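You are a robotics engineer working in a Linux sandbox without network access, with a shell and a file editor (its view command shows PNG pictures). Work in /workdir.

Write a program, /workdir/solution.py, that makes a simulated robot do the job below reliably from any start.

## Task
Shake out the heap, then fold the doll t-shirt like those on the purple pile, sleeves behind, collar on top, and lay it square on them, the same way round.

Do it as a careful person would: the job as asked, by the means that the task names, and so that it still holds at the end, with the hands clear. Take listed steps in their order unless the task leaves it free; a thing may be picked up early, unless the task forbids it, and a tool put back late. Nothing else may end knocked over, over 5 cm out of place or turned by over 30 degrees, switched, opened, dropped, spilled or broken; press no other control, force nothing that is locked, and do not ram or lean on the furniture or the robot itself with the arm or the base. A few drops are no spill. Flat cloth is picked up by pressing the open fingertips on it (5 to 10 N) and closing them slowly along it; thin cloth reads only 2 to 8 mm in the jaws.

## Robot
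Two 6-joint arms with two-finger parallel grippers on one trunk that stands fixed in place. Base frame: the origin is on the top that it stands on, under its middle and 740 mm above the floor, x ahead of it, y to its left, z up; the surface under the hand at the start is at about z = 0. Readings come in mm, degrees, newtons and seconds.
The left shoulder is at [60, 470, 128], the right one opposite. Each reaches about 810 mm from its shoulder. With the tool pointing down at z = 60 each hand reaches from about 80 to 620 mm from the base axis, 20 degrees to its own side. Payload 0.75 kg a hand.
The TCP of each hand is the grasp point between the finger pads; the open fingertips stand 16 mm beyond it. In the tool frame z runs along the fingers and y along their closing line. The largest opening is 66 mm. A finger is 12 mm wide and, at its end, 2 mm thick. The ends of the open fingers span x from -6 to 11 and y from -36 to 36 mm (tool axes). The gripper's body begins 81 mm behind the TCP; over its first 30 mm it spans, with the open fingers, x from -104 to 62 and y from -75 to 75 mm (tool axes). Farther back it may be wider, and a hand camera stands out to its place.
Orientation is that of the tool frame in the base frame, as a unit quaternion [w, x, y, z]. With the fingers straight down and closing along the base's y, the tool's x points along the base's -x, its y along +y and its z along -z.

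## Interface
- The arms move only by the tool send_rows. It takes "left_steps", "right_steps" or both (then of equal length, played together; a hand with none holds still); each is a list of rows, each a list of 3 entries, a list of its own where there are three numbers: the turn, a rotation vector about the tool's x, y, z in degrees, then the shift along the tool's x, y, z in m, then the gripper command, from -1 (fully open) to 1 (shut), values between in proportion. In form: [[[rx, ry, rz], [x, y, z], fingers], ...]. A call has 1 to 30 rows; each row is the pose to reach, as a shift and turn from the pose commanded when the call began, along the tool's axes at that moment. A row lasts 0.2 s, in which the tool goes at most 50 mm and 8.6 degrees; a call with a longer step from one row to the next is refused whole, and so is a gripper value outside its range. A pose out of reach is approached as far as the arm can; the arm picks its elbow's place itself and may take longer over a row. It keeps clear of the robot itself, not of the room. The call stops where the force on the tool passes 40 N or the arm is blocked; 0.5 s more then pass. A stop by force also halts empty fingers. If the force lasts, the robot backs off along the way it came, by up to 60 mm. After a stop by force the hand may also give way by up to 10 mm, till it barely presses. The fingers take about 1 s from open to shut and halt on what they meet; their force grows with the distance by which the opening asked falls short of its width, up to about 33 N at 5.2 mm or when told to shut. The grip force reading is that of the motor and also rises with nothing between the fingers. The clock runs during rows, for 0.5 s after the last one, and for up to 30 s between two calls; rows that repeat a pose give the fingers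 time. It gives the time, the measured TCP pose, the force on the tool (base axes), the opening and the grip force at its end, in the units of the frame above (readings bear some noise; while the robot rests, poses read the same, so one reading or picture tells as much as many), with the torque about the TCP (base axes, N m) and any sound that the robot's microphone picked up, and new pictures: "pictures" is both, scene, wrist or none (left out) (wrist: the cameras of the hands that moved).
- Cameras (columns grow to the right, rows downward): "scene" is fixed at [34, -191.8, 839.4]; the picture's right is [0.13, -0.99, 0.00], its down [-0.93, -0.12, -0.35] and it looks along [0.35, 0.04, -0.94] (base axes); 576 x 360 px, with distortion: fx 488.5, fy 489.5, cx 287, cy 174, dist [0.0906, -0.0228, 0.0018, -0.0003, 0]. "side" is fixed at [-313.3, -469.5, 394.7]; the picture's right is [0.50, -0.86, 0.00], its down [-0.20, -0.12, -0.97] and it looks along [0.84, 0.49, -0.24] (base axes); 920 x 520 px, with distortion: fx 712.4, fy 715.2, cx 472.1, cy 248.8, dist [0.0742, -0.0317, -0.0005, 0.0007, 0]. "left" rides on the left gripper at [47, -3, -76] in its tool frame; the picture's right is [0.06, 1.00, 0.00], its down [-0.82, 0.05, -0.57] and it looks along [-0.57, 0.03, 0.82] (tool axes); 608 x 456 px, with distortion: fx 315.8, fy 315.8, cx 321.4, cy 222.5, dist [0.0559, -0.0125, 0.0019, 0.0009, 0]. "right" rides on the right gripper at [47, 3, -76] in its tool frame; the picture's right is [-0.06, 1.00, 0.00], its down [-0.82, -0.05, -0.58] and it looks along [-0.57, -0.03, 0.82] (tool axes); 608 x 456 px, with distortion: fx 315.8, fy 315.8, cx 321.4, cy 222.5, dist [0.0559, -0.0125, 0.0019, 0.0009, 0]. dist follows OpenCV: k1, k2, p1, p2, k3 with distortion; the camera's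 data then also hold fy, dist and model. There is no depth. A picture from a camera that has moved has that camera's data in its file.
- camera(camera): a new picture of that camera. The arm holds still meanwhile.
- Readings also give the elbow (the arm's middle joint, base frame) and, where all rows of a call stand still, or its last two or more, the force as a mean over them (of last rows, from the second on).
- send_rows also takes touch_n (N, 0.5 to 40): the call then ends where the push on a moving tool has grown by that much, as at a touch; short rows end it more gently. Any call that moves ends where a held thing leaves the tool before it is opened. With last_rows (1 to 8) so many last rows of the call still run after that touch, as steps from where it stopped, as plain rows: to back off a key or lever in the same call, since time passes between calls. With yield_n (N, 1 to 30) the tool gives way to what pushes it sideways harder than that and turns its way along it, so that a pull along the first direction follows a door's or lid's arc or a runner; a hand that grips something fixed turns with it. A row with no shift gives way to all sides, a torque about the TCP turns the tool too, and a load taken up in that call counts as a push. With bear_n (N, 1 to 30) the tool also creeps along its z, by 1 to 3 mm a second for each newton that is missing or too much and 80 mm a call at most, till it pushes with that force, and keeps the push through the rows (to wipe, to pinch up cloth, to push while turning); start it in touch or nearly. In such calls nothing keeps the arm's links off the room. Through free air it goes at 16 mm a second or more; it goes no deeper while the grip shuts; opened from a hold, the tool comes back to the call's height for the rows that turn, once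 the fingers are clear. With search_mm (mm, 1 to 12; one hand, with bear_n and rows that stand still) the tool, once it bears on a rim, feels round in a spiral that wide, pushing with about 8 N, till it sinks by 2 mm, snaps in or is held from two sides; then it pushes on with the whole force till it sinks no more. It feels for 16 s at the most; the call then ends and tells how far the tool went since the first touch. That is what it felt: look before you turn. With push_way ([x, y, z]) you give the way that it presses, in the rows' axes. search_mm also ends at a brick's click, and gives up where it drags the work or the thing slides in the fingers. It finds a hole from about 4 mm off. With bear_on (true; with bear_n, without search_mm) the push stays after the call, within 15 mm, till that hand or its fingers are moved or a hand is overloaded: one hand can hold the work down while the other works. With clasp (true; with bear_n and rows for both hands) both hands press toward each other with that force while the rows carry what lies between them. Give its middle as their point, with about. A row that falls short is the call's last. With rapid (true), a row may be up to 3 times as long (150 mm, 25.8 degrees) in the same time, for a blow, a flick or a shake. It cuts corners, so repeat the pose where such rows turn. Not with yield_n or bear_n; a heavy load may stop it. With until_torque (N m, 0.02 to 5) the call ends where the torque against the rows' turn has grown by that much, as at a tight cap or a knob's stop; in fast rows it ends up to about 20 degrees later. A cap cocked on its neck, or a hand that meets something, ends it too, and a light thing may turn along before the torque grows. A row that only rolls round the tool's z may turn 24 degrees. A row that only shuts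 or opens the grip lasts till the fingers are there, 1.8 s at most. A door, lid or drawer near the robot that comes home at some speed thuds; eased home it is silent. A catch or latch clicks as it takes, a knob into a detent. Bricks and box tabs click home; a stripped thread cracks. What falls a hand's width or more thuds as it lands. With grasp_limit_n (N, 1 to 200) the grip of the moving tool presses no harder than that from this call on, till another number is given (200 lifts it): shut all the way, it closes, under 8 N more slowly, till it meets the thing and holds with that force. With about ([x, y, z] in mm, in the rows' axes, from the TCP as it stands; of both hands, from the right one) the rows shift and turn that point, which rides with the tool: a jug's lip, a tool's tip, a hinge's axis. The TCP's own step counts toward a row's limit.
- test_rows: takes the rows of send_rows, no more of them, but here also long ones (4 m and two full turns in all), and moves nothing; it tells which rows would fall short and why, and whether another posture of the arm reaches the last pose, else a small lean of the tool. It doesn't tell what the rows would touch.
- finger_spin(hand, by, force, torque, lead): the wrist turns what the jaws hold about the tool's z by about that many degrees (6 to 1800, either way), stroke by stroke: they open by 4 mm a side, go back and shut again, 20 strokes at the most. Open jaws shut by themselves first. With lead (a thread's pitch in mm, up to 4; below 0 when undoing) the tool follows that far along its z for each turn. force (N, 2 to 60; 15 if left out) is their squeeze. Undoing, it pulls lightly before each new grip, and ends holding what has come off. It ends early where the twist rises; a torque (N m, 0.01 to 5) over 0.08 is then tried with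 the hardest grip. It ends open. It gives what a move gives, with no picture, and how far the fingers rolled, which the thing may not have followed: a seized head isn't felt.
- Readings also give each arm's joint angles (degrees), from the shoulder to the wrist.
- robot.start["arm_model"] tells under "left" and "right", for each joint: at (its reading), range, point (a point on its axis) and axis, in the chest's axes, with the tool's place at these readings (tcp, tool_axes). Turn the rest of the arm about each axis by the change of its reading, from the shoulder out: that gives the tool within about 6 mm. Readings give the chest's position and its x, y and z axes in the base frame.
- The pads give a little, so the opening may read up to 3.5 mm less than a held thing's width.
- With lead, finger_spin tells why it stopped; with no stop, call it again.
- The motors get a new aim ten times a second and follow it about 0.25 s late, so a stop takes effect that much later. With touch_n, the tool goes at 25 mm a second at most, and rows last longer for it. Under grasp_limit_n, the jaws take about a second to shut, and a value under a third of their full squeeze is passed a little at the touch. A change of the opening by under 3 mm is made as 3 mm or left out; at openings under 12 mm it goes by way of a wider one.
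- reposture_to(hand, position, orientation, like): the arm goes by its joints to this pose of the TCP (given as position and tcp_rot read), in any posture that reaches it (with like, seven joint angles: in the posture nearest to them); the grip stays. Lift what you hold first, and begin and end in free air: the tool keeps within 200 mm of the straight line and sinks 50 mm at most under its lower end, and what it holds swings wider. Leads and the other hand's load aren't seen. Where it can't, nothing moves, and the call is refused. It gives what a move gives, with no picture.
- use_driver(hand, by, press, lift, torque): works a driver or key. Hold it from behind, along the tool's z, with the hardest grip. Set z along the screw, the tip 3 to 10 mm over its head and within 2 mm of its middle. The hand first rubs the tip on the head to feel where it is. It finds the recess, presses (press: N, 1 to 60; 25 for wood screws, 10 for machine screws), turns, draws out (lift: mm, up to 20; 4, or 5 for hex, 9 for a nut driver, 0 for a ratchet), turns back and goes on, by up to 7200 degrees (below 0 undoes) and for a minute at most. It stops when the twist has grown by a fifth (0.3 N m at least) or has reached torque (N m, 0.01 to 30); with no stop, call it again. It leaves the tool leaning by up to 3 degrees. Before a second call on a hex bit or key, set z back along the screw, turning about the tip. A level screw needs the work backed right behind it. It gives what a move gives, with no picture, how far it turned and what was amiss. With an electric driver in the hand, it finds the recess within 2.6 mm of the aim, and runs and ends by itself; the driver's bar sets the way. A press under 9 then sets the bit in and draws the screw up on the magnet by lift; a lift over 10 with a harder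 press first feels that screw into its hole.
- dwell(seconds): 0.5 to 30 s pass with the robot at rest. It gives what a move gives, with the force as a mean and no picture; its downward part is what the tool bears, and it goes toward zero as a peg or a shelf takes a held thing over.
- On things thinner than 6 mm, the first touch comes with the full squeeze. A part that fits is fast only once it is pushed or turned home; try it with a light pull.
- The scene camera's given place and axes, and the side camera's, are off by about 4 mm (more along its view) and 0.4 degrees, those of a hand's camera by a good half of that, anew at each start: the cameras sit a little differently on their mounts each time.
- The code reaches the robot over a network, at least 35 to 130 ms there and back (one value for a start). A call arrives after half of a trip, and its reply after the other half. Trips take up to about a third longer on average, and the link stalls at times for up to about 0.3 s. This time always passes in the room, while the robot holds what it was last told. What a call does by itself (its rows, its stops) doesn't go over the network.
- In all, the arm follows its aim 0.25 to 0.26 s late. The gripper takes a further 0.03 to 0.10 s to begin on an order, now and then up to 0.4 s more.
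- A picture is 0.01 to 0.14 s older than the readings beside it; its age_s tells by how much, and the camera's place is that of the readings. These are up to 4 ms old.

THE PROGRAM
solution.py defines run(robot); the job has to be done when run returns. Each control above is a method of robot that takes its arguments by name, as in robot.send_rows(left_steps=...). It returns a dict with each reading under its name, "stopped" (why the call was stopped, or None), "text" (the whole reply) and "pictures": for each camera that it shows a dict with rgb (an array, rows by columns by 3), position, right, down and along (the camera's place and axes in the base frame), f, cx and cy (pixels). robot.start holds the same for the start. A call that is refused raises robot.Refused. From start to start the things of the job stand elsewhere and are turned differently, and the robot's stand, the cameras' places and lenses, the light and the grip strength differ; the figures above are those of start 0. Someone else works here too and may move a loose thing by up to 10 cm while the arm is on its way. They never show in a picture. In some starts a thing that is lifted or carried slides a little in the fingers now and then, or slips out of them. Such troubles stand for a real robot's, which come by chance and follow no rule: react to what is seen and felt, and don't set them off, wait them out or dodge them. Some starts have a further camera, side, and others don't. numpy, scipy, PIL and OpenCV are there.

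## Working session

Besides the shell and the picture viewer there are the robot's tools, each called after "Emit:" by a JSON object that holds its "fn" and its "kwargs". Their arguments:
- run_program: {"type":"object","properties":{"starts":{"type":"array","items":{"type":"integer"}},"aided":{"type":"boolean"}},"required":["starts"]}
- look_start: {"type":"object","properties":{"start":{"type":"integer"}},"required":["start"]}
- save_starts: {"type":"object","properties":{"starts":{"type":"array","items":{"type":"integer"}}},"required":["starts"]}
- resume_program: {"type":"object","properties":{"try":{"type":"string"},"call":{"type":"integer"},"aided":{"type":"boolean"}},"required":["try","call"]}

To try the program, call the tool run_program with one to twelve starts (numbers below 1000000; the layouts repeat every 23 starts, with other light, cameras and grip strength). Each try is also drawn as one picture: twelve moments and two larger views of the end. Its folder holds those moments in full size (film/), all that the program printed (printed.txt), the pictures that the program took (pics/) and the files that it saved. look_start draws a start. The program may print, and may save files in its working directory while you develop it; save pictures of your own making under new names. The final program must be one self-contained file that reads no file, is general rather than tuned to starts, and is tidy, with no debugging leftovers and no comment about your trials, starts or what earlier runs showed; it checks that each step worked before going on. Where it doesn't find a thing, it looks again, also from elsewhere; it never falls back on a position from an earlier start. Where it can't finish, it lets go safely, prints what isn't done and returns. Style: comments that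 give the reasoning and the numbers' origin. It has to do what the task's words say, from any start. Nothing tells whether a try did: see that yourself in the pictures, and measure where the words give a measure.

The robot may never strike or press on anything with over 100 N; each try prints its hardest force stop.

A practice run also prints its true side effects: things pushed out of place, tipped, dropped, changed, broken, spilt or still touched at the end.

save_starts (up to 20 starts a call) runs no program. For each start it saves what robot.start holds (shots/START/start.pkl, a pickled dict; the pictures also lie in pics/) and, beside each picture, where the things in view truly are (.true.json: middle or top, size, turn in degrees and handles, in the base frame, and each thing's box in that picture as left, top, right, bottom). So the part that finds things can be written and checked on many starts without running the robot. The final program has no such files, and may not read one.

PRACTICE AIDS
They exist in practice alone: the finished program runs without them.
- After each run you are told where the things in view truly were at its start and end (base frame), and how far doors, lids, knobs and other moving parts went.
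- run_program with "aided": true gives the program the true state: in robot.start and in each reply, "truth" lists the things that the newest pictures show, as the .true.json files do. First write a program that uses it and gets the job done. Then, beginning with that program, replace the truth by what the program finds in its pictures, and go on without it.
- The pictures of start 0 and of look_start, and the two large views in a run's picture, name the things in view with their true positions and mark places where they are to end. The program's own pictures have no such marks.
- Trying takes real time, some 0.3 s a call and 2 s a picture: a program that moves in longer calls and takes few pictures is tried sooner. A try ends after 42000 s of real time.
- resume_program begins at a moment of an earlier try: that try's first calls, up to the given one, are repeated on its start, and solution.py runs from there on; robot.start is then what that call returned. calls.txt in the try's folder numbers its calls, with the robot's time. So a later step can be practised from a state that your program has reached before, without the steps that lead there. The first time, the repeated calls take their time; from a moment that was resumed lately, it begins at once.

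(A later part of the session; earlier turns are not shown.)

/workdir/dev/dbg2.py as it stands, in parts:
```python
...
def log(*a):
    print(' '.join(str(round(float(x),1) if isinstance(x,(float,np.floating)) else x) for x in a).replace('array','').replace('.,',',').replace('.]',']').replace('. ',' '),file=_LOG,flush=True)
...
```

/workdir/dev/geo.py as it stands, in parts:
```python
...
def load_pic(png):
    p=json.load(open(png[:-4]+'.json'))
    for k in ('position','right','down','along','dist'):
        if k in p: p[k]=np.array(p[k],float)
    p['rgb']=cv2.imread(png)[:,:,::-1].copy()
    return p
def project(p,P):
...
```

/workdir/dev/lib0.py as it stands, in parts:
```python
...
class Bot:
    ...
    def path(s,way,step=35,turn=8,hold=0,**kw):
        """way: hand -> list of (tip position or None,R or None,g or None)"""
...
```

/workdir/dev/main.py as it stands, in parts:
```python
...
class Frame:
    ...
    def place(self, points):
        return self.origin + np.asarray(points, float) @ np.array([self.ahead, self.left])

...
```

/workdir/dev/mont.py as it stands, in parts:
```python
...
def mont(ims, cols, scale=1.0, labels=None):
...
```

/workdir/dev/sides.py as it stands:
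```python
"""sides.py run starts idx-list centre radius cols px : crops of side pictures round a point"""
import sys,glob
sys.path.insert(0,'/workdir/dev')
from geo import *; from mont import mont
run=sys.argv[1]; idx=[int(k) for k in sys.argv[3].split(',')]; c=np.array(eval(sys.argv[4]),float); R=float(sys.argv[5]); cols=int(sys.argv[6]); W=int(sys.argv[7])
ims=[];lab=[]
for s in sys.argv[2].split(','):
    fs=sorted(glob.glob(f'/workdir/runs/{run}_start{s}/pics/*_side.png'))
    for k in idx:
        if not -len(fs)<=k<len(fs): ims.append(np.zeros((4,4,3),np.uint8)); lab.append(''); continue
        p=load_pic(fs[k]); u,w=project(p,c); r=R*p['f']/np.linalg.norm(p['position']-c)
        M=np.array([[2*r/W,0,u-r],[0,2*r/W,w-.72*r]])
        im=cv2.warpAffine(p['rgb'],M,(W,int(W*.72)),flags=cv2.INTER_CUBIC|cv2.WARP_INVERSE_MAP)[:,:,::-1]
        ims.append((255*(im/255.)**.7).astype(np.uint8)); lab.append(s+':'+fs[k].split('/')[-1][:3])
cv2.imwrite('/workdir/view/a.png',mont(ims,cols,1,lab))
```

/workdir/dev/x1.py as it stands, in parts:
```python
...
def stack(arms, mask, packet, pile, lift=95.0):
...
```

Emit:
{"fn": "run_program", "kwargs": {"starts": [105,143,141,146,140,147,128,144,130,157,129,148], "aided": true}}

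```text
start 105: the program ran to its end; ended at 220 s after 110 calls; force stops 0; side effects: none; picture: runs/037_start105/film.png
truly, at the start (base frame, mm): purple doll t-shirt middle [307.0, -136.0, 21.0], its own corners (two of the hem, then the upper outer ends) [[258.0, -223.0, 2.0], [306.0, -201.0, 21.0], [411.0, -202.0, 3.0], [257.0, -50.0, 1.0]], the middle of its top edge [397.0, -153.0, 8.0], 26% lying open; scrap tray middle [235.0, 200.0, 11.0], turned -86.0 degrees; folded doll t-shirt middle [430.0, -455.0, 30.0], turned -65.0 degrees; folded doll t-shirt middle [436.0, -443.0, 10.0], turned -67.0 degrees
truly, at the end (base frame, mm): purple doll t-shirt middle [409.0, -443.0, 53.0], its own corners (two of the hem, then the upper outer ends) [[447.0, -384.0, 48.0], [481.0, -447.0, 46.0], [437.0, -378.0, 51.0], [458.0, -466.0, 57.0]], the middle of its top edge [506.0, -421.0, 41.0], 28% lying open; blue eye middle [314.0, 317.0, 64.0], turned -90.0 degrees; scrap tray middle [235.0, 200.0, 11.0], turned -86.0 degrees; leaflet middle [589.0, 335.0, 133.0], turned -90.0 degrees; folded doll t-shirt middle [418.0, -444.0, 30.0], turned -69.0 degrees; folded doll t-shirt middle [422.0, -435.0, 10.0], turned -69.0 degrees

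start 143: the program ran to its end; ended at 217 s after 109 calls; force stops 0; side effects: none; picture: runs/037_start143/film.png
truly, at the start (base frame, mm): purple doll t-shirt middle [311.0, -184.0, 21.0], its own corners (two of the hem, then the upper outer ends) [[251.0, -264.0, 2.0], [301.0, -248.0, 21.0], [406.0, -262.0, 3.0], [272.0, -92.0, 1.0]], the middle of its top edge [398.0, -212.0, 8.0], 27% lying open; scrap tray middle [235.0, 200.0, 11.0], turned -86.0 degrees; folded doll t-shirt middle [325.0, -430.0, 30.0], turned -92.0 degrees; folded doll t-shirt middle [333.0, -429.0, 10.0], turned -95.0 degrees
truly, at the end (base frame, mm): purple doll t-shirt middle [323.0, -433.0, 51.0], its own corners (two of the hem, then the upper outer ends) [[382.0, -404.0, 48.0], [381.0, -474.0, 47.0], [371.0, -419.0, 50.0], [376.0, -385.0, 51.0]], the middle of its top edge [406.0, -447.0, 26.0], 29% lying open; blue eye middle [314.0, 317.0, 64.0], turned -90.0 degrees; scrap tray middle [235.0, 200.0, 11.0], turned -86.0 degrees; leaflet middle [589.0, 335.0, 133.0], turned -90.0 degrees; folded doll t-shirt middle [308.0, -425.0, 30.0], turned -88.0 degrees; folded doll t-shirt middle [330.0, -422.0, 10.0], turned -88.0 degrees

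start 141: the program ran to its end; ended at 229 s after 115 calls; force stops 0; side effects: none; picture: runs/037_start141/film.png
truly, at the start (base frame, mm): purple doll t-shirt middle [383.0, -135.0, 21.0], its own corners (two of the hem, then the upper outer ends) [[299.0, -189.0, 2.0], [351.0, -192.0, 21.0], [444.0, -242.0, 3.0], [380.0, -35.0, 1.0]], the middle of its top edge [455.0, -192.0, 8.0], 27% lying open; blue eye middle [314.0, 353.0, 64.0], turned -90.0 degrees; blue eye middle [314.0, 317.0, 64.0], turned -90.0 degrees; leaflet middle [589.0, 335.0, 133.0], turned -90.0 degrees; folded doll t-shirt middle [301.0, -444.0, 30.0], turned -82.0 degrees; folded doll t-shirt middle [310.0, -436.0, 10.0], turned -85.0 degrees; scrap tray middle [235.0, 200.0, 11.0], turned -86.0 degrees
truly, at the end (base frame, mm): purple doll t-shirt middle [290.0, -447.0, 52.0], its own corners (two of the hem, then the upper outer ends) [[381.0, -387.0, 46.0], [362.0, -483.0, 49.0], [333.0, -471.0, 45.0], [327.0, -475.0, 58.0]], the middle of its top edge [373.0, -437.0, 46.0], 29% lying open; blue eye middle [314.0, 353.0, 64.0], turned -90.0 degrees; blue eye middle [314.0, 317.0, 64.0], turned -90.0 degrees; scrap tray middle [235.0, 200.0, 11.0], turned -86.0 degrees; leaflet middle [589.0, 335.0, 133.0], turned -90.0 degrees; folded doll t-shirt middle [298.0, -440.0, 30.0], turned -85.0 degrees; folded doll t-shirt middle [303.0, -433.0, 10.0], turned -85.0 degrees

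start 146: the program ran to its end; ended at 285 s after 146 calls; force stops 0; side effects: none; picture: runs/037_start146/film.png
truly, at the start (base frame, mm): purple doll t-shirt middle [363.0, -123.0, 21.0], its own corners (two of the hem, then the upper outer ends) [[305.0, -205.0, 2.0], [355.0, -187.0, 21.0], [460.0, -198.0, 3.0], [321.0, -32.0, 1.0]], the middle of its top edge [451.0, -148.0, 8.0], 26% lying open; scrap tray middle [235.0, 200.0, 11.0], turned -86.0 degrees; folded doll t-shirt middle [375.0, -488.0, 30.0], turned -107.0 degrees; folded doll t-shirt middle [383.0, -494.0, 10.0], turned -110.0 degrees; blue eye middle [314.0, 317.0, 64.0], turned -90.0 degrees
truly, at the end (base frame, mm): purple doll t-shirt middle [381.0, -494.0, 53.0], its own corners (two of the hem, then the upper outer ends) [[469.0, -453.0, 47.0], [434.0, -522.0, 50.0], [427.0, -458.0, 49.0], [405.0, -523.0, 53.0]], the middle of its top edge [474.0, -525.0, 40.0], 28% lying open; blue eye middle [314.0, 317.0, 64.0], turned -90.0 degrees; scrap tray middle [235.0, 200.0, 11.0], turned -86.0 degrees; leaflet middle [589.0, 335.0, 133.0], turned -90.0 degrees; folded doll t-shirt middle [387.0, -491.0, 30.0], turned -106.0 degrees; folded doll t-shirt middle [390.0, -502.0, 10.0], turned -105.0 degrees

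start 140: the program ran to its end; ended at 219 s after 110 calls; force stops 0; side effects: none; picture: runs/037_start140/film.png
truly, at the start (base frame, mm): purple doll t-shirt middle [373.0, -123.0, 21.0], its own corners (two of the hem, then the upper outer ends) [[324.0, -210.0, 2.0], [371.0, -188.0, 21.0], [477.0, -189.0, 3.0], [323.0, -36.0, 1.0]], the middle of its top edge [463.0, -140.0, 8.0], 27% lying open; scrap tray middle [235.0, 200.0, 11.0], turned -86.0 degrees; folded doll t-shirt middle [263.0, -432.0, 30.0], turned -84.0 degrees; folded doll t-shirt middle [273.0, -425.0, 10.0], turned -86.0 degrees
truly, at the end (base frame, mm): purple doll t-shirt middle [269.0, -417.0, 52.0], its own corners (two of the hem, then the upper outer ends) [[299.0, -338.0, 42.0], [326.0, -400.0, 49.0], [307.0, -378.0, 46.0], [317.0, -440.0, 54.0]], the middle of its top edge [373.0, -421.0, 42.0], 31% lying open; scrap tray middle [235.0, 200.0, 11.0], turned -86.0 degrees; leaflet middle [589.0, 335.0, 133.0], turned -90.0 degrees; folded doll t-shirt middle [290.0, -423.0, 30.0], turned -89.0 degrees; folded doll t-shirt middle [295.0, -421.0, 10.0], turned -92.0 degrees

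start 147: the program ran to its end; ended at 242 s after 123 calls; force stops 0; side effects: none; picture: runs/037_start147/film.png
truly, at the start (base frame, mm): purple doll t-shirt middle [370.0, -113.0, 21.0], its own corners (two of the hem, then the upper outer ends) [[319.0, -200.0, 2.0], [367.0, -178.0, 21.0], [473.0, -180.0, 3.0], [321.0, -26.0, 1.0]], the middle of its top edge [460.0, -131.0, 8.0], 27% lying open; folded doll t-shirt middle [410.0, -411.0, 30.0], turned -61.0 degrees; folded doll t-shirt middle [414.0, -401.0, 10.0], turned -64.0 degrees; blue eye middle [314.0, 317.0, 64.0], turned -90.0 degrees; leaflet middle [589.0, 335.0, 133.0], turned -90.0 degrees; scrap tray middle [235.0, 200.0, 11.0], turned -86.0 degrees
truly, at the end (base frame, mm): purple doll t-shirt middle [405.0, -419.0, 52.0], its own corners (two of the hem, then the upper outer ends) [[459.0, -339.0, 47.0], [481.0, -416.0, 50.0], [449.0, -380.0, 45.0], [447.0, -421.0, 52.0]], the middle of its top edge [476.0, -370.0, 44.0], 28% lying open; blue eye middle [314.0, 317.0, 64.0], turned -90.0 degrees; scrap tray middle [235.0, 200.0, 11.0], turned -86.0 degrees; leaflet middle [589.0, 335.0, 133.0], turned -90.0 degrees; folded doll t-shirt middle [410.0, -409.0, 30.0], turned -60.0 degrees; folded doll t-shirt middle [413.0, -403.0, 10.0], turned -60.0 degrees

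start 128: the program ran to its end; ended at 240 s after 126 calls; force stops 0; side effects: none; picture: runs/037_start128/film.png
truly, at the start (base frame, mm): purple doll t-shirt middle [307.0, -136.0, 21.0], its own corners (two of the hem, then the upper outer ends) [[258.0, -223.0, 2.0], [305.0, -201.0, 21.0], [411.0, -202.0, 3.0], [257.0, -50.0, 1.0]], the middle of its top edge [397.0, -153.0, 8.0], 26% lying open; folded doll t-shirt middle [430.0, -455.0, 30.0], turned -65.0 degrees; blue eye middle [314.0, 353.0, 64.0], turned -90.0 degrees; folded doll t-shirt middle [435.0, -443.0, 10.0], turned -67.0 degrees; blue eye middle [314.0, 317.0, 64.0], turned -90.0 degrees; leaflet middle [589.0, 335.0, 133.0], turned -90.0 degrees; scrap tray middle [235.0, 200.0, 11.0], turned -86.0 degrees
truly, at the end (base frame, mm): purple doll t-shirt middle [407.0, -462.0, 53.0], its own corners (two of the hem, then the upper outer ends) [[428.0, -375.0, 46.0], [478.0, -451.0, 50.0], [434.0, -407.0, 46.0], [443.0, -469.0, 53.0]], the middle of its top edge [495.0, -429.0, 42.0], 28% lying open; blue eye middle [314.0, 353.0, 64.0], turned -90.0 degrees; blue eye middle [314.0, 317.0, 64.0], turned -90.0 degrees; scrap tray middle [235.0, 200.0, 11.0], turned -86.0 degrees; leaflet middle [589.0, 335.0, 133.0], turned -90.0 degrees; folded doll t-shirt middle [414.0, -455.0, 30.0], turned -66.0 degrees; folded doll t-shirt middle [420.0, -447.0, 10.0], turned -63.0 degrees

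start 144: the program ran to its end; ended at 238 s after 123 calls; force stops 0; side effects: none; picture: runs/037_start144/film.png
truly, at the start (base frame, mm): purple doll t-shirt middle [358.0, -202.0, 21.0], its own corners (two of the hem, then the upper outer ends) [[282.0, -268.0, 2.0], [334.0, -263.0, 21.0], [434.0, -299.0, 3.0], [339.0, -104.0, 1.0]], the middle of its top edge [437.0, -248.0, 8.0], 27% lying open; folded doll t-shirt middle [392.0, -432.0, 30.0], turned -105.0 degrees; blue eye middle [314.0, 353.0, 64.0], turned -90.0 degrees; blue eye middle [314.0, 317.0, 64.0], turned -90.0 degrees; folded doll t-shirt middle [400.0, -438.0, 10.0], turned -108.0 degrees; leaflet middle [589.0, 335.0, 133.0], turned -90.0 degrees; scrap tray middle [235.0, 200.0, 11.0], turned -86.0 degrees
truly, at the end (base frame, mm): purple doll t-shirt middle [370.0, -424.0, 52.0], its own corners (two of the hem, then the upper outer ends) [[450.0, -400.0, 50.0], [425.0, -470.0, 50.0], [423.0, -425.0, 45.0], [387.0, -455.0, 52.0]], the middle of its top edge [459.0, -449.0, 43.0], 31% lying open; blue eye middle [314.0, 353.0, 64.0], turned -90.0 degrees; blue eye middle [314.0, 317.0, 64.0], turned -90.0 degrees; scrap tray middle [235.0, 200.0, 11.0], turned -86.0 degrees; leaflet middle [589.0, 335.0, 133.0], turned -90.0 degrees; folded doll t-shirt middle [378.0, -429.0, 30.0], turned -108.0 degrees; folded doll t-shirt middle [376.0, -433.0, 10.0], turned -105.0 degrees

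start 130: the program ran to its end; ended at 214 s after 104 calls; force stops 0; side effects: none; picture: runs/037_start130/film.png
truly, at the start (base frame, mm): purple doll t-shirt middle [316.0, -135.0, 21.0], its own corners (two of the hem, then the upper outer ends) [[288.0, -232.0, 2.0], [329.0, -199.0, 21.0], [432.0, -175.0, 3.0], [247.0, -63.0, 1.0]], the middle of its top edge [407.0, -130.0, 8.0], 27% lying open; folded doll t-shirt middle [336.0, -401.0, 30.0], turned -83.0 degrees; scrap tray middle [235.0, 200.0, 11.0], turned -86.0 degrees; folded doll t-shirt middle [346.0, -393.0, 10.0], turned -86.0 degrees; blue eye middle [314.0, 317.0, 64.0], turned -90.0 degrees; blue eye middle [314.0, 353.0, 64.0], turned -90.0 degrees; leaflet middle [589.0, 335.0, 133.0], turned -90.0 degrees
truly, at the end (base frame, mm): purple doll t-shirt middle [312.0, -398.0, 52.0], its own corners (two of the hem, then the upper outer ends) [[370.0, -361.0, 46.0], [378.0, -402.0, 49.0], [341.0, -349.0, 50.0], [353.0, -409.0, 53.0]], the middle of its top edge [409.0, -384.0, 42.0], 28% lying open; blue eye middle [314.0, 353.0, 64.0], turned -90.0 degrees; blue eye middle [314.0, 317.0, 64.0], turned -90.0 degrees; scrap tray middle [235.0, 200.0, 11.0], turned -86.0 degrees; leaflet middle [589.0, 335.0, 133.0], turned -90.0 degrees; folded doll t-shirt middle [322.0, -394.0, 30.0], turned -82.0 degrees; folded doll t-shirt middle [330.0, -389.0, 10.0], turned -82.0 degrees

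start 157: the program ran to its end; ended at 221 s after 105 calls; force stops 0; side effects: none; picture: runs/037_start157/film.png
truly, at the start (base frame, mm): purple doll t-shirt middle [358.0, -210.0, 21.0], its own corners (two of the hem, then the upper outer ends) [[308.0, -297.0, 2.0], [356.0, -275.0, 21.0], [462.0, -276.0, 3.0], [309.0, -123.0, 1.0]], the middle of its top edge [448.0, -227.0, 8.0], 27% lying open; folded doll t-shirt middle [444.0, -480.0, 30.0], turned -62.0 degrees; scrap tray middle [235.0, 200.0, 11.0], turned -86.0 degrees; folded doll t-shirt middle [449.0, -470.0, 10.0], turned -65.0 degrees
truly, at the end (base frame, mm): purple doll t-shirt middle [434.0, -483.0, 52.0], its own corners (two of the hem, then the upper outer ends) [[457.0, -408.0, 48.0], [498.0, -460.0, 50.0], [466.0, -440.0, 45.0], [471.0, -485.0, 53.0]], the middle of its top edge [518.0, -440.0, 41.0], 31% lying open; scrap tray middle [235.0, 200.0, 11.0], turned -86.0 degrees; leaflet middle [589.0, 335.0, 133.0], turned -90.0 degrees; folded doll t-shirt middle [438.0, -475.0, 30.0], turned -58.0 degrees; folded doll t-shirt middle [443.0, -471.0, 10.0], turned -58.0 degrees

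start 129: the program ran to its end; ended at 222 s after 121 calls; force stops 0; side effects: none; picture: runs/037_start129/film.png
truly, at the start (base frame, mm): purple doll t-shirt middle [361.0, -126.0, 21.0], its own corners (two of the hem, then the upper outer ends) [[334.0, -223.0, 2.0], [375.0, -190.0, 21.0], [477.0, -165.0, 3.0], [291.0, -55.0, 1.0]], the middle of its top edge [452.0, -121.0, 8.0], 27% lying open; blue eye middle [314.0, 353.0, 64.0], turned -90.0 degrees; folded doll t-shirt middle [405.0, -473.0, 30.0], turned -120.0 degrees; blue eye middle [314.0, 317.0, 64.0], turned -90.0 degrees; folded doll t-shirt middle [413.0, -474.0, 10.0], turned -123.0 degrees; leaflet middle [589.0, 335.0, 133.0], turned -90.0 degrees; scrap tray middle [235.0, 200.0, 11.0], turned -86.0 degrees
truly, at the end (base frame, mm): purple doll t-shirt middle [391.0, -464.0, 52.0], its own corners (two of the hem, then the upper outer ends) [[499.0, -470.0, 50.0], [421.0, -536.0, 53.0], [434.0, -481.0, 49.0], [406.0, -478.0, 54.0]], the middle of its top edge [464.0, -509.0, 47.0], 29% lying open; blue eye middle [314.0, 353.0, 64.0], turned -90.0 degrees; blue eye middle [314.0, 317.0, 64.0], turned -90.0 degrees; scrap tray middle [235.0, 200.0, 11.0], turned -86.0 degrees; leaflet middle [589.0, 335.0, 133.0], turned -90.0 degrees; folded doll t-shirt middle [398.0, -455.0, 30.0], turned -119.0 degrees; folded doll t-shirt middle [394.0, -460.0, 10.0], turned -118.0 degrees

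start 148: the program ran to its end; ended at 266 s after 140 calls; force stops 1, the hardest at 40 N; side effects: none; picture: runs/037_start148/film.png
truly, at the start (base frame, mm): purple doll t-shirt middle [326.0, -125.0, 21.0], its own corners (two of the hem, then the upper outer ends) [[254.0, -195.0, 2.0], [306.0, -187.0, 21.0], [407.0, -218.0, 3.0], [302.0, -28.0, 1.0]], the middle of its top edge [407.0, -166.0, 8.0], 27% lying open; folded doll t-shirt middle [377.0, -479.0, 30.0], turned -112.0 degrees; folded doll t-shirt middle [385.0, -483.0, 10.0], turned -115.0 degrees; scrap tray middle [235.0, 200.0, 11.0], turned -86.0 degrees; blue eye middle [314.0, 317.0, 64.0], turned -90.0 degrees; blue eye middle [314.0, 353.0, 64.0], turned -90.0 degrees
truly, at the end (base frame, mm): purple doll t-shirt middle [359.0, -500.0, 56.0], its own corners (two of the hem, then the upper outer ends) [[420.0, -523.0, 42.0], [403.0, -555.0, 52.0], [374.0, -507.0, 65.0], [394.0, -505.0, 56.0]], the middle of its top edge [441.0, -533.0, 38.0], 26% lying open; blue eye middle [314.0, 353.0, 64.0], turned -90.0 degrees; blue eye middle [314.0, 317.0, 64.0], turned -90.0 degrees; scrap tray middle [235.0, 200.0, 11.0], turned -86.0 degrees; leaflet middle [589.0, 335.0, 133.0], turned -90.0 degrees; folded doll t-shirt middle [361.0, -484.0, 30.0], turned -113.0 degrees; folded doll t-shirt middle [374.0, -496.0, 10.0], turned -113.0 degrees
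```

```bash
cd /workdir && cat > dev/tops.py <<'EOF'
import sys,re,numpy as np
run=sys.argv[1]
def U(a): return np.array([np.cos(np.radians(a)),np.sin(np.radians(a))])
nums=lambda l:[float(x) for x in re.findall(r'-?\d+\.?\d*',l)]
for s in sys.argv[2].split(','):
    L=open(f'/workdir/runs/{run}_start{s}/log.txt').read().split('\n')
    print('==',s,*[l for l in L if l.startswith(('VAR','TROUBLE','HALT'))], 'w',[re.findall(r'w=([\d.]+)',l) for l in L if l.startswith('dragged')])
    k=[i for i,l in enumerate(L) if l.startswith('MID')]
    if not k: continue
    k=k[-1]; j=max(i for i in range(k) if L[i].startswith('PILE')); p=nums(L[j]); r=nums(L[k+1]) if 'true rel' in L[k+1] else nums(L[j+1])
    a=p[2]; o=np.array(p[:2])+r[0]*U(a)+r[1]*U(a+90); a+=r[2]; f=lambda q:((np.array(q)[:,:2]-o)@np.array([U(a),U(a+90)]).T).round().astype(int).tolist()
    print('  ',L[k],'rel',r)
    for l in L[k:]:
        if l.startswith('TOP'): print('  ',re.sub(' +',' ',l),end=' ')
        if l.startswith(('slid','down')): print('      ',l[:4],l.split('|')[1].split('w=')[0])
        if l.startswith(('LAID','END')):
            if "{'name'" in l:
                t=eval(l[l.index('{'):]); print(str([sorted(f(t['corners']),key=lambda q:(q[0]>0,q[1])),f(t['own_corners'])[:2],f([t['neck']]),t['top_z']]).replace(' ',''))
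            else:
                c=eval(l[l.index('corners')+8:l.index(' oc')]); oc=eval(l[l.index(' oc')+4:l.index(' neck')])
                print('  ',l[:4],str([sorted([q[:2] for q in c],key=lambda q:(q[0]>0,q[1])),[q[:2] for q in oc[:2]]]).replace(' ',''),l[l.index('neck'):l.index(' centre')].replace(' ',''),l[l.index('top'):][:7],re.sub(' +',' ',l[l.index('lower'):l.index('corners')]))
EOF
python3 dev/tops.py 037 105,143,141,146,140,147,128,144,130,157,129,148
```

```text
== 105 VAR 104.0 1.0 w [['7.3', '5.6']]
   MID [-1 -2 -2] 2.1 rel [6.0, -1.0, 0.0, 10.0, -4.0, 0.0]
   TOP [94 -5 0] 2.3 [-95 -74] [92 84] [[[-90,-55],[-86,68],[82,-76],[75,73]],[[48,46],[57,-26]],[[90,-11]],72.0]
       slid  r [ 275 -159   55] e=[-9 -3  7] 
   TOP [93 -2 1] 2.4 [-95 -73] [91 84] [[[-91,-56],[-86,68],[84,-74],[74,76]],[[47,47],[57,-25]],[[89,-9]],71.0]
   END  [[[-91,-55],[-85,69],[84,-74],[76,75]],[[49,46],[58,-25]]] neck[[90,-10,41]] top 72. lower [([7, 7, 0])] 
== 143 VAR 104.0 1.0 w [['6.2', '6.7']]
   MID [-1  0  1] 2.4 rel [1.0, -1.0, 2.0, 9.0, -7.0, 1.0]
   TOP [ 90 -54 -21] 5.9 [-102 -99] [88 79] [[[-92,-60],[-72,64],[62,-112],[97,43]],[[60,14],[53,-55]],[[81,-29]],70.0]
   END  [[[-74,-62],[-61,62],[82,-107],[110,48]],[[75,18],[71,-52]]] neck[[97,-25,26]] top 70. lower [([22, 2, 0])] 
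== 141 VAR 104.0 4.0 w [['4.2', '5.9']]
   MID [ 1 -1 -2] 2.3 rel [-1.0, 2.0, -1.0, 5.0, 2.0, -2.0]
   TOP [82 -5 0] 4.3 [-86 -96] [84 80] [[[-92,-63],[-67,71],[50,-104],[77,82]],[[85,45],[59,-49]],[[72,-5]],80.0]
       slid  r [ 278 -165   47] e=[2 0 7] 
   TOP [84 -5 -1] 4.4 [-90 -96] [84 80] [[[-93,-62],[-68,72],[51,-101],[77,82]],[[86,46],[59,-49]],[[75,-2]],79.0]
   END  [[[-94,-62],[-78,62],[50,-102],[78,82]],[[87,46],[60,-48]]] neck[[75,-4,46]] top 78. lower [([6, 7, 0])] 
== 146 VAR 104.0 4.0 w [['7.2', '5.8']]
   MID [-2 -4 -1] 2.1 rel [-2.0, -6.0, 0.0, 4.0, -8.0, 0.0]
   TOP [ 90 -27 -3] 2.7 [-95 -97] [93 79] [[[-94,-65],[-63,60],[68,-104],[65,71]],[[72,41],[47,-33]],[[84,-39]],76.0]
       slid  r [ 274 -180   49] e=[11 -7  7] 
   TOP [95 -9 3] 2.0 [-89 -79] [94 83] [[[-84,-69],[-71,61],[87,-78],[58,86]],[[67,58],[52,-17]],[[91,-13]],74.0]
       slid  r [ 274 -179   49] e=[ 8 -7  7] 
   TOP [96 -3 5] 2.0 [-88 -76] [94 83] [[[-83,-70],[-80,52],[88,-73],[57,87]],[[67,59],[52,-17]],[[91,-8]],73.0]
   END  [[[-82,-69],[-71,61],[90,-73],[59,85]],[[68,59],[54,-17]]] neck[[93,-9,40]] top 73. lower [([ 6, -10, 1])] 
== 140 VAR 104.0 0.0 w [['4.4', '6.8']]
   MID [-0 -1 -3] 2.2 rel [-0.0, -9.0, 0.0, 7.0, -8.0, 0.0]
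   TOP [91 15 11] 4.5 [-108 -73] [ 96 107] [[[-77,-74],[-110,59],[88,-57],[47,95]],[[12,86],[36,24]],[[83,7]],74.0]
       down  r [ 265 -189   56] e=[ 2  3 -1] 
       slid  r [ 266 -192   53] e=[-2  5 -4] 
   TOP [90 14 9] 4.4 [-110 -73] [ 96 107] [[[-83,-71],[-110,59],[86,-59],[48,93]],[[12,86],[36,24]],[[84,4]],74.0]
       down  r [ 263 -190   55] e=[ 0  3 -2] 
       slid  r [ 265 -195   53] e=[-1  3 -6] 
   TOP [92 7 7] 4.7 [-110 -73] [ 95 107] [[[-83,-71],[-110,59],[86,-60],[50,92]],[[12,86],[37,24]],[[84,1]],74.0]
   END  [[[-83,-73],[-111,57],[86,-62],[55,82]],[[10,85],[36,22]]] neck[[83,1,42]] top 73. lower [([ 5, 2, -3])] 
== 147 VAR 104.0 0.0 w [['7.4', '7.0']]
   MID [-0 -1 -1] 2.7 rel [-12.0, -4.0, 1.0, -7.0, -4.0, 2.0]
   TOP [82 16 5] 3.9 [-93 -89] [84 86] [[[-89,-67],[-86,60],[62,-92],[69,75]],[[75,36],[57,-40]],[[76,10]],75.0]
       down  r [ 252 -186   56] e=[ 1  5 -2] 
       slid  r [ 257 -192   52] e=[-1  6 -7] 
   TOP [83 8 3] 3.8 [-93 -95] [80 84] [[[-90,-67],[-76,65],[59,-99],[68,74]],[[75,36],[57,-40]],[[76,1]],75.0]
       down  r [ 255 -191   56] e=[ 1  4 -1] 
       slid  r [ 257 -193   53] e=[-1  6 -6] 
   TOP [83 8 3] 3.8 [-92 -96] [80 84] [[[-90,-67],[-76,65],[58,-99],[69,74]],[[75,36],[56,-41]],[[75,0]],76.0]
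   END  [[[-90,-68],[-86,58],[59,-99],[69,74]],[[77,36],[58,-42]]] neck[[77,1,44]] top 75. lower [([6, 4, 0])] 
== 128 VAR 90.0 1.0 w [['4.2', '7.2']]
   MID [ 0  1 -2] 2.6 rel [-5.0, -7.0, 1.0, 3.0, -8.0, 1.0]
   TOP [89 -6 3] 4.6 [-93 -80] [88 93] [[[-86,-58],[-82,55],[80,-78],[65,71]],[[46,66],[61,-22]],[[84,-12]],82.0]
       slid  r [ 263 -174   53] e=[-2 -4  7] 
   TOP [90 -4 3] 4.6 [-93 -79] [89 93] [[[-86,-59],[-82,55],[81,-75],[65,73]],[[46,68],[60,-21]],[[85,-9]],81.0]
       slid  r [ 261 -172   65] e=[-5 -2  7] 
   TOP [90 -4 3] 4.6 [-93 -79] [89 93] [[[-86,-59],[-82,55],[81,-75],[65,73]],[[46,68],[60,-21]],[[85,-9]],81.0]
   END  [[[-85,-62],[-83,54],[81,-76],[64,72]],[[45,67],[60,-22]]] neck[[85,-9,42]] top 80. lower [([9, 5, 3])] 
== 144 VAR 90.0 1.0 w [['4.0', '7.6']]
   MID [-1 -2 -2] 2.4 rel [-2.0, -6.0, 1.0, 3.0, -6.0, 2.0]
   TOP [85 17 8] 2.6 [-93 -76] [88 90] [[[-90,-63],[-91,69],[68,-82],[58,95]],[[56,50],[54,-23]],[[78,16]],73.0]
       slid  r [ 278 -187   50] e=[-1  3  7] 
   TOP [85 13 6] 2.7 [-92 -80] [85 90] [[[-84,-71],[-91,69],[64,-88],[64,85]],[[56,50],[54,-24]],[[80,5]],73.0]
       slid  r [ 278 -189   64] e=[-1  1  7] 
   TOP [85 13 6] 2.7 [-92 -82] [85 90] [[[-84,-71],[-91,69],[64,-88],[64,85]],[[56,50],[54,-24]],[[80,5]],73.0]
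   END  [[[-82,-73],[-87,68],[67,-87],[67,85]],[[60,50],[57,-24]]] neck[[83,6,43]] top 73. lower [([-1, -4, 3])] 
== 130 VAR 90.0 4.0 w [['4.6', '6.8']]
   MID [-3 -8 -7] 3.4 rel [-1.0, 4.0, 2.0, 4.0, -1.0, 2.0]
   TOP [85 6 3] 2.5 [-100 -71] [82 83] [[[-85,-72],[-101,55],[71,-76],[68,72]],[[43,27],[45,-14]],[[79,-2]],72.0]
   END  [[[-78,-74],[-94,52],[81,-77],[76,70]],[[52,26],[54,-16]]] neck[[88,-2,42]] top 72. lower [([9, 4, 0])] 
== 157 VAR 90.0 4.0 w [['6.6', '7.0']]
   MID [-1 -1 -1] 2.0 rel [-2.0, 7.0, 1.0, 6.0, 4.0, -1.0]
   TOP [93 -5 0] 2.5 [-93 -90] [89 92] [[[-86,-67],[-90,62],[74,-94],[78,64]],[[51,47],[59,-19]],[[86,-12]],72.0]
   END  [[[-85,-67],[-91,63],[73,-94],[79,65]],[[52,47],[59,-19]]] neck[[86,-13,41]] top 72. lower [([6, 1, 0])] 
== 129 VAR 90.0 0.0 w [['7.7', '6.5']]
   MID [-1 -0  1] 2.2 rel [-10.0, 5.0, 2.0, -7.0, 2.0, 2.0]
   TOP [ 87 -29 -10] 3.8 [ -93 -104] [91 81] [[[-97,-56],[-63,65],[49,-107],[95,53]],[[93,23],[56,-60]],[[78,-31]],73.0]
       down  r [ 289 -181   56] e=[ 0  2 -3] 
       slid  r [ 281 -165   53] e=[ 0 -3 -6] 
   TOP [88 -8 -4] 4.0 [ -93 -102] [92 81] [[[-96,-55],[-66,66],[47,-109],[95,60]],[[94,34],[56,-59]],[[81,-14]],74.0]
   END  [[[-83,-63],[-68,63],[52,-110],[95,62]],[[96,36],[59,-60]]] neck[[84,-15,47]] top 75. lower [([-1, -6, 1])] 
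== 148 VAR 90.0 0.0 w [['3.4', '7.7']]
   MID [-4 -3 -2] 2.2 rel [-2.0, 4.0, 1.0, 12.0, -1.0, 2.0]
   TOP [91 2 1] 3.0 [-94 -85] [85 80] [[[-84,-72],[-65,64],[79,-81],[79,61]],[[60,-11],[55,-50]],[[81,-17]],82.0]
   END  [[[-71,-73],[-60,59],[94,-78],[87,64]],[[70,-13],[66,-49]]] neck[[93,-14,38]] top 82. lower [([17, -6, 0])] 
```

```bash
cd /workdir && cat > dev/topv.py <<'EOF'
"""topv.py run starts res cols [first|last|both|all] : the packet after laying / squaring, in the pile's axes"""
import sys,glob,re
sys.path.insert(0,'/workdir/dev')
from geo import *; from mont import mont
from fake import S
run=sys.argv[1]; res=float(sys.argv[3]); cols=int(sys.argv[4]); mode=sys.argv[5]; ims=[];lab=[]
for s in sys.argv[2].split(','):
    d=f'/workdir/runs/{run}_start{s}'; sc=sorted(glob.glob(d+'/pics/*_scene.png'))
    L=open(d+'/log.txt').read().split('\n'); k=[i for i,l in enumerate(L) if l.startswith('TOP')]
    if not k: continue
    n=sum(1 for l in L[k[0]:] if l.startswith('  plan')); i=len(sc)-1-n-(1 if any(l.startswith('END') for l in L) else 0)
    m=[j for j,l in enumerate(L) if l.startswith('MID')][-1]; j=max(j for j in range(m) if L[j].startswith('PILE'))
    p=[float(x) for x in re.findall(r'-?\d+\.?\d*',L[j])]; F=S['Frame'](p[:2],p[2]); idx=list(range(i-len(k)+1,i+1))
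    for q in {'first':idx[:1],'last':idx[-1:],'both':[idx[0],idx[-1]],'all':idx}[mode]:
        pic=load_pic(sc[q]); a,b=np.meshgrid(np.arange(118,-118,-res),np.arange(120,-120,-res),indexing='ij')
        uv=project(pic,np.dstack([F.place(np.stack([a,b],-1)),np.full(a.shape,54.)])).astype(np.float32)
        im=cv2.remap(pic['rgb'],uv[...,0],uv[...,1],cv2.INTER_CUBIC)[:,:,::-1]; im=(255*(im/255.)**.7).astype(np.uint8).copy()
        for y in (-81,81): im[::5,int((120-y)/res)]=(0,255,0)
        for x in (-89,89): im[int((118-x)/res),::5]=(0,255,0)
        ims.append(im); lab.append(s)
cv2.imwrite('/workdir/view/a.png',mont(ims,cols,1,lab))
EOF
python3 dev/topv.py 037 105,143,141,146,140,147,128,144,130,157,129,148 0.9 6 both
```

```text
(no output)
```

View /workdir/view/a.png

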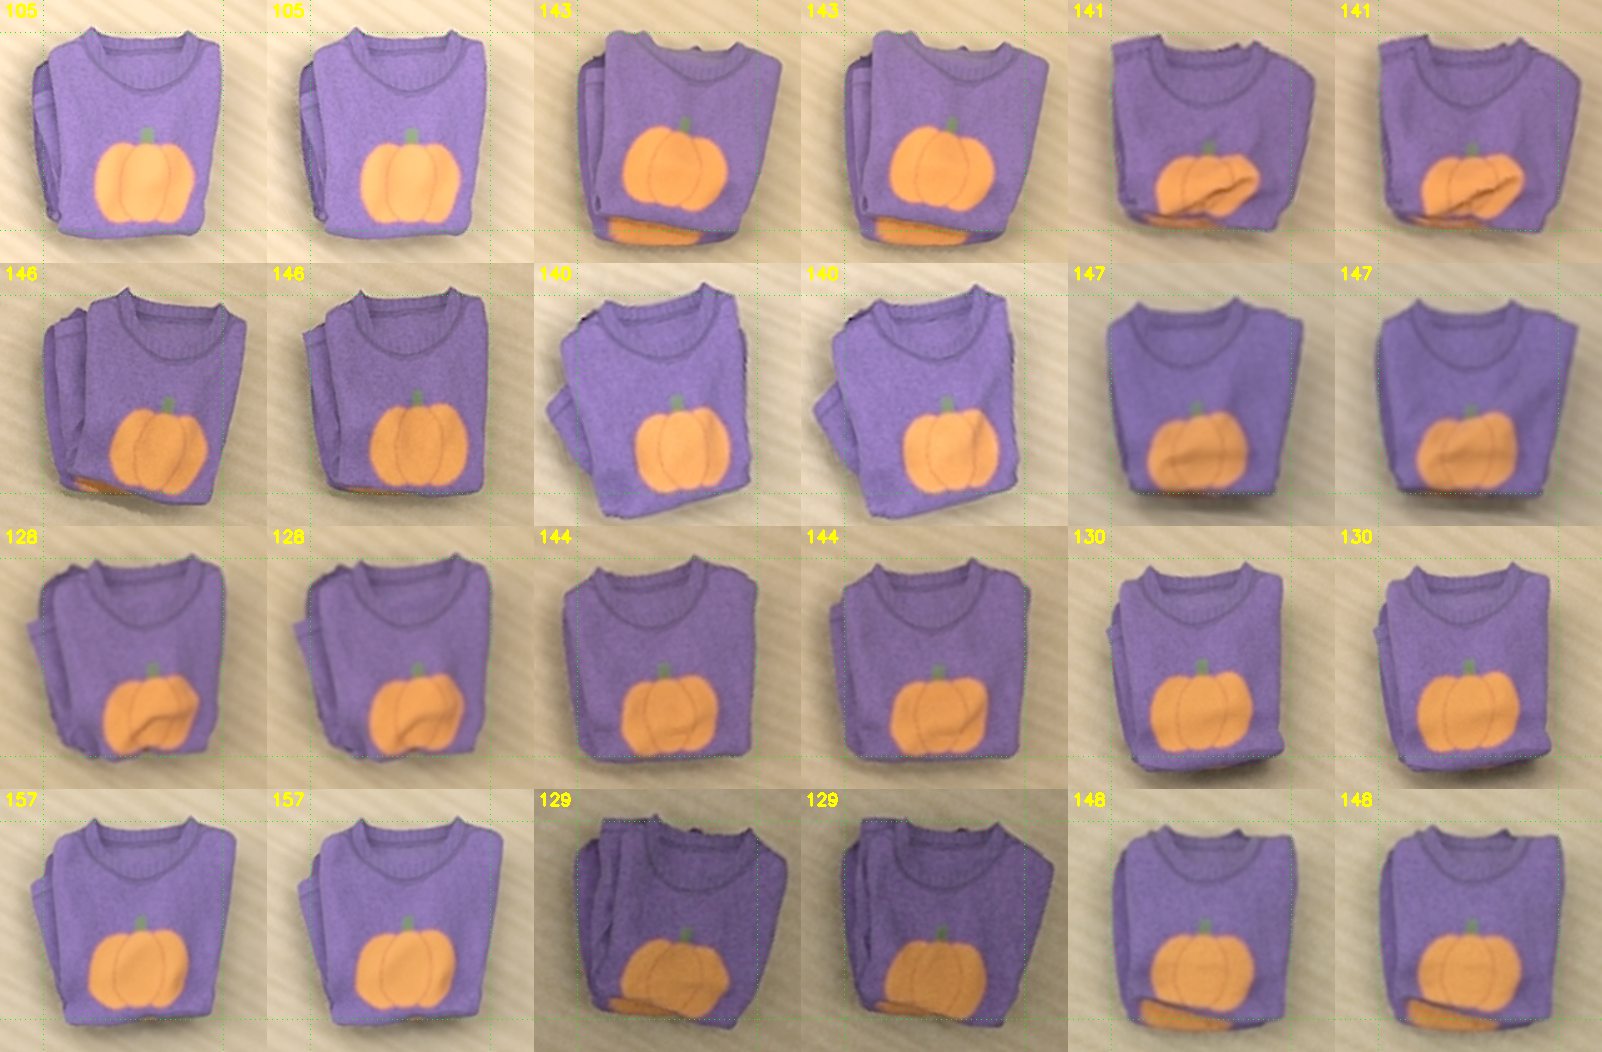

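```bash
cd /workdir && for s in 105 143 141 146 140 147 128 144 130 157 129 148; do echo -n "$s "; awk '/^BROUGHT/{n++} n==1' runs/037_start$s/log.txt | grep -E "^BROUGHT|pinch|band|roll|force|dragged|offset" | sed -E "s/np.float64//g; s/ +/ /g; s/\[ /[/g; s/, /,/g; s/\(\[/[/g; s/\]\)/]/g; s/t=[0-9.]+ \| //; s/BROUGHT [0-9.]+ (\[.*\]).*/B\1/; s/(force \[[^]]*\]).*/\1/; s/ e=\[[^]]*\]//g; s/offset right (\[.*\]).*/o\1/; s/dragged.*//; s/band [-0-9. ]*//" | tr '\n' ';'; grep offset\ left runs/037_start$s/log.txt | tail -1 | cut -c13-22; done; python3 dev/sides.py 037 140,129,143,141 2,3,4,5 "(280,-185,60)" 190 4 400
```

```text
105 B[15 0 2]; o[-0 12];pinch l [471 -60 16] w=7.3 | r [515 -111 1] w=5.6; grips [-3 37] [5 -43]; force [-1 18 2];; roll [4,8] ends [[-68,40],[-68,-51]]; [-0 -4] 9
143 B[-11 -1 -1]; o[-0 4];pinch l [481 -40 10] w=6.2 | r [515 -108 6] w=7.0; grips [5 38] [4 -44]; force [0 15 4];; roll [4,8] ends [[-61,43],[-68,-51]]; [ 2 -2] 9
141 B[10 2 -4]; o[-0 -2];pinch l [477 -23 2] w=7.7 | r [520 -114 0] w=6.3; grips [0 41] [5 -50]; force [0 15 1];; roll [8,8] ends [[-69,45],[-68,-58]]; [ 2 10] 9
146 B[13 2 -5]; o[-6 -16];pinch l [470 -47 10] w=4.8 | r [503 -122 4] w=5.8;pinch l [477 -47 11] w=2.9;pinch l [476 -56 11] w=7.7; grips [7 27] [7 -44]; force [-1 14 2];; roll [8,2] ends [[-64,34],[-68,-53]]; [ -2 -14]
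140 B[-7 2 -3]; o[-0 -6];pinch l [465 -42 10] w=6.1 | r [506 -125 3] w=6.8; grips [2 40] [5 -48]; force [-0 0 4];; roll [0,1] ends [[-72,43],[-66,-55]]; [-2 -2] 1
147 B[7 -3 -1]; o[-14 -12];pinch l [460 -35 11] w=7.4 | r [499 -113 1] w=7.4; grips [-1 41] [7 -46]; force [1 2 6];; roll [0,3] ends [[-69,45],[-62,-51]]; [-6 -8] 1
128 B[6 -1 1]; o[-4 -4];pinch l [455 -40 14] w=4.8 | r [506 -110 1] w=7.6;pinch l [455 -48 14] w=3.6;pinch l [458 -55 14] w=4.2; grips [-6 27] [8 -46]; force [0 -20 3];; roll [0,8] ends [[-74,31],[-65,-53]]; [-6 -8] 9
144 B[11 -7 -5]; o[-4 -2];pinch l [470 -32 5] w=6.5 | r [510 -119 5] w=7.8; grips [-2 41] [5 -51]; force [1 12 3];; roll [8,6] ends [[-71,48],[-67,-58]]; [-0  4] 9
130 B[4 -4 -0]; o[-2 8];pinch l [458 -49 18] w=6.1 | r [511 -108 5] w=7.2; grips [-9 35] [2 -46]; force [1 -5 4];; roll [0,8] ends [[-80,38],[-71,-54]]; [-8 -0] 9
157 B[-4 -3 2]; o[-6 6];pinch l [469 -39 14] w=6.3 | r [510 -110 6] w=7.3; grips [-2 38] [3 -45]; force [1 -11 3];; roll [0,6] ends [[-70,41],[-67,-51]]; [-6  4] 9
129 B[14 -6 -5]; o[-14 4];pinch l [477 -30 10] w=8.2 | r [509 -98 8] w=6.6; grips [6 38] [2 -46]; force [2 15 5];; roll [8,8] ends [[-55,41],[-70,-53]]; [-8 -4] 9
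148 B[3 -5 -2]; o[2 2];pinch l [486 -35 6] w=5.3 | r [516 -115 9] w=7.8; grips [8 37] [1 -48]; force [1 14 2];; roll [8,6] ends [[-60,42],[-70,-55]]; TEXT stopped in row 5 (right hand): the force on the tool passed [1 -0 -0] [384 -265 32]; [2 2] 100
```

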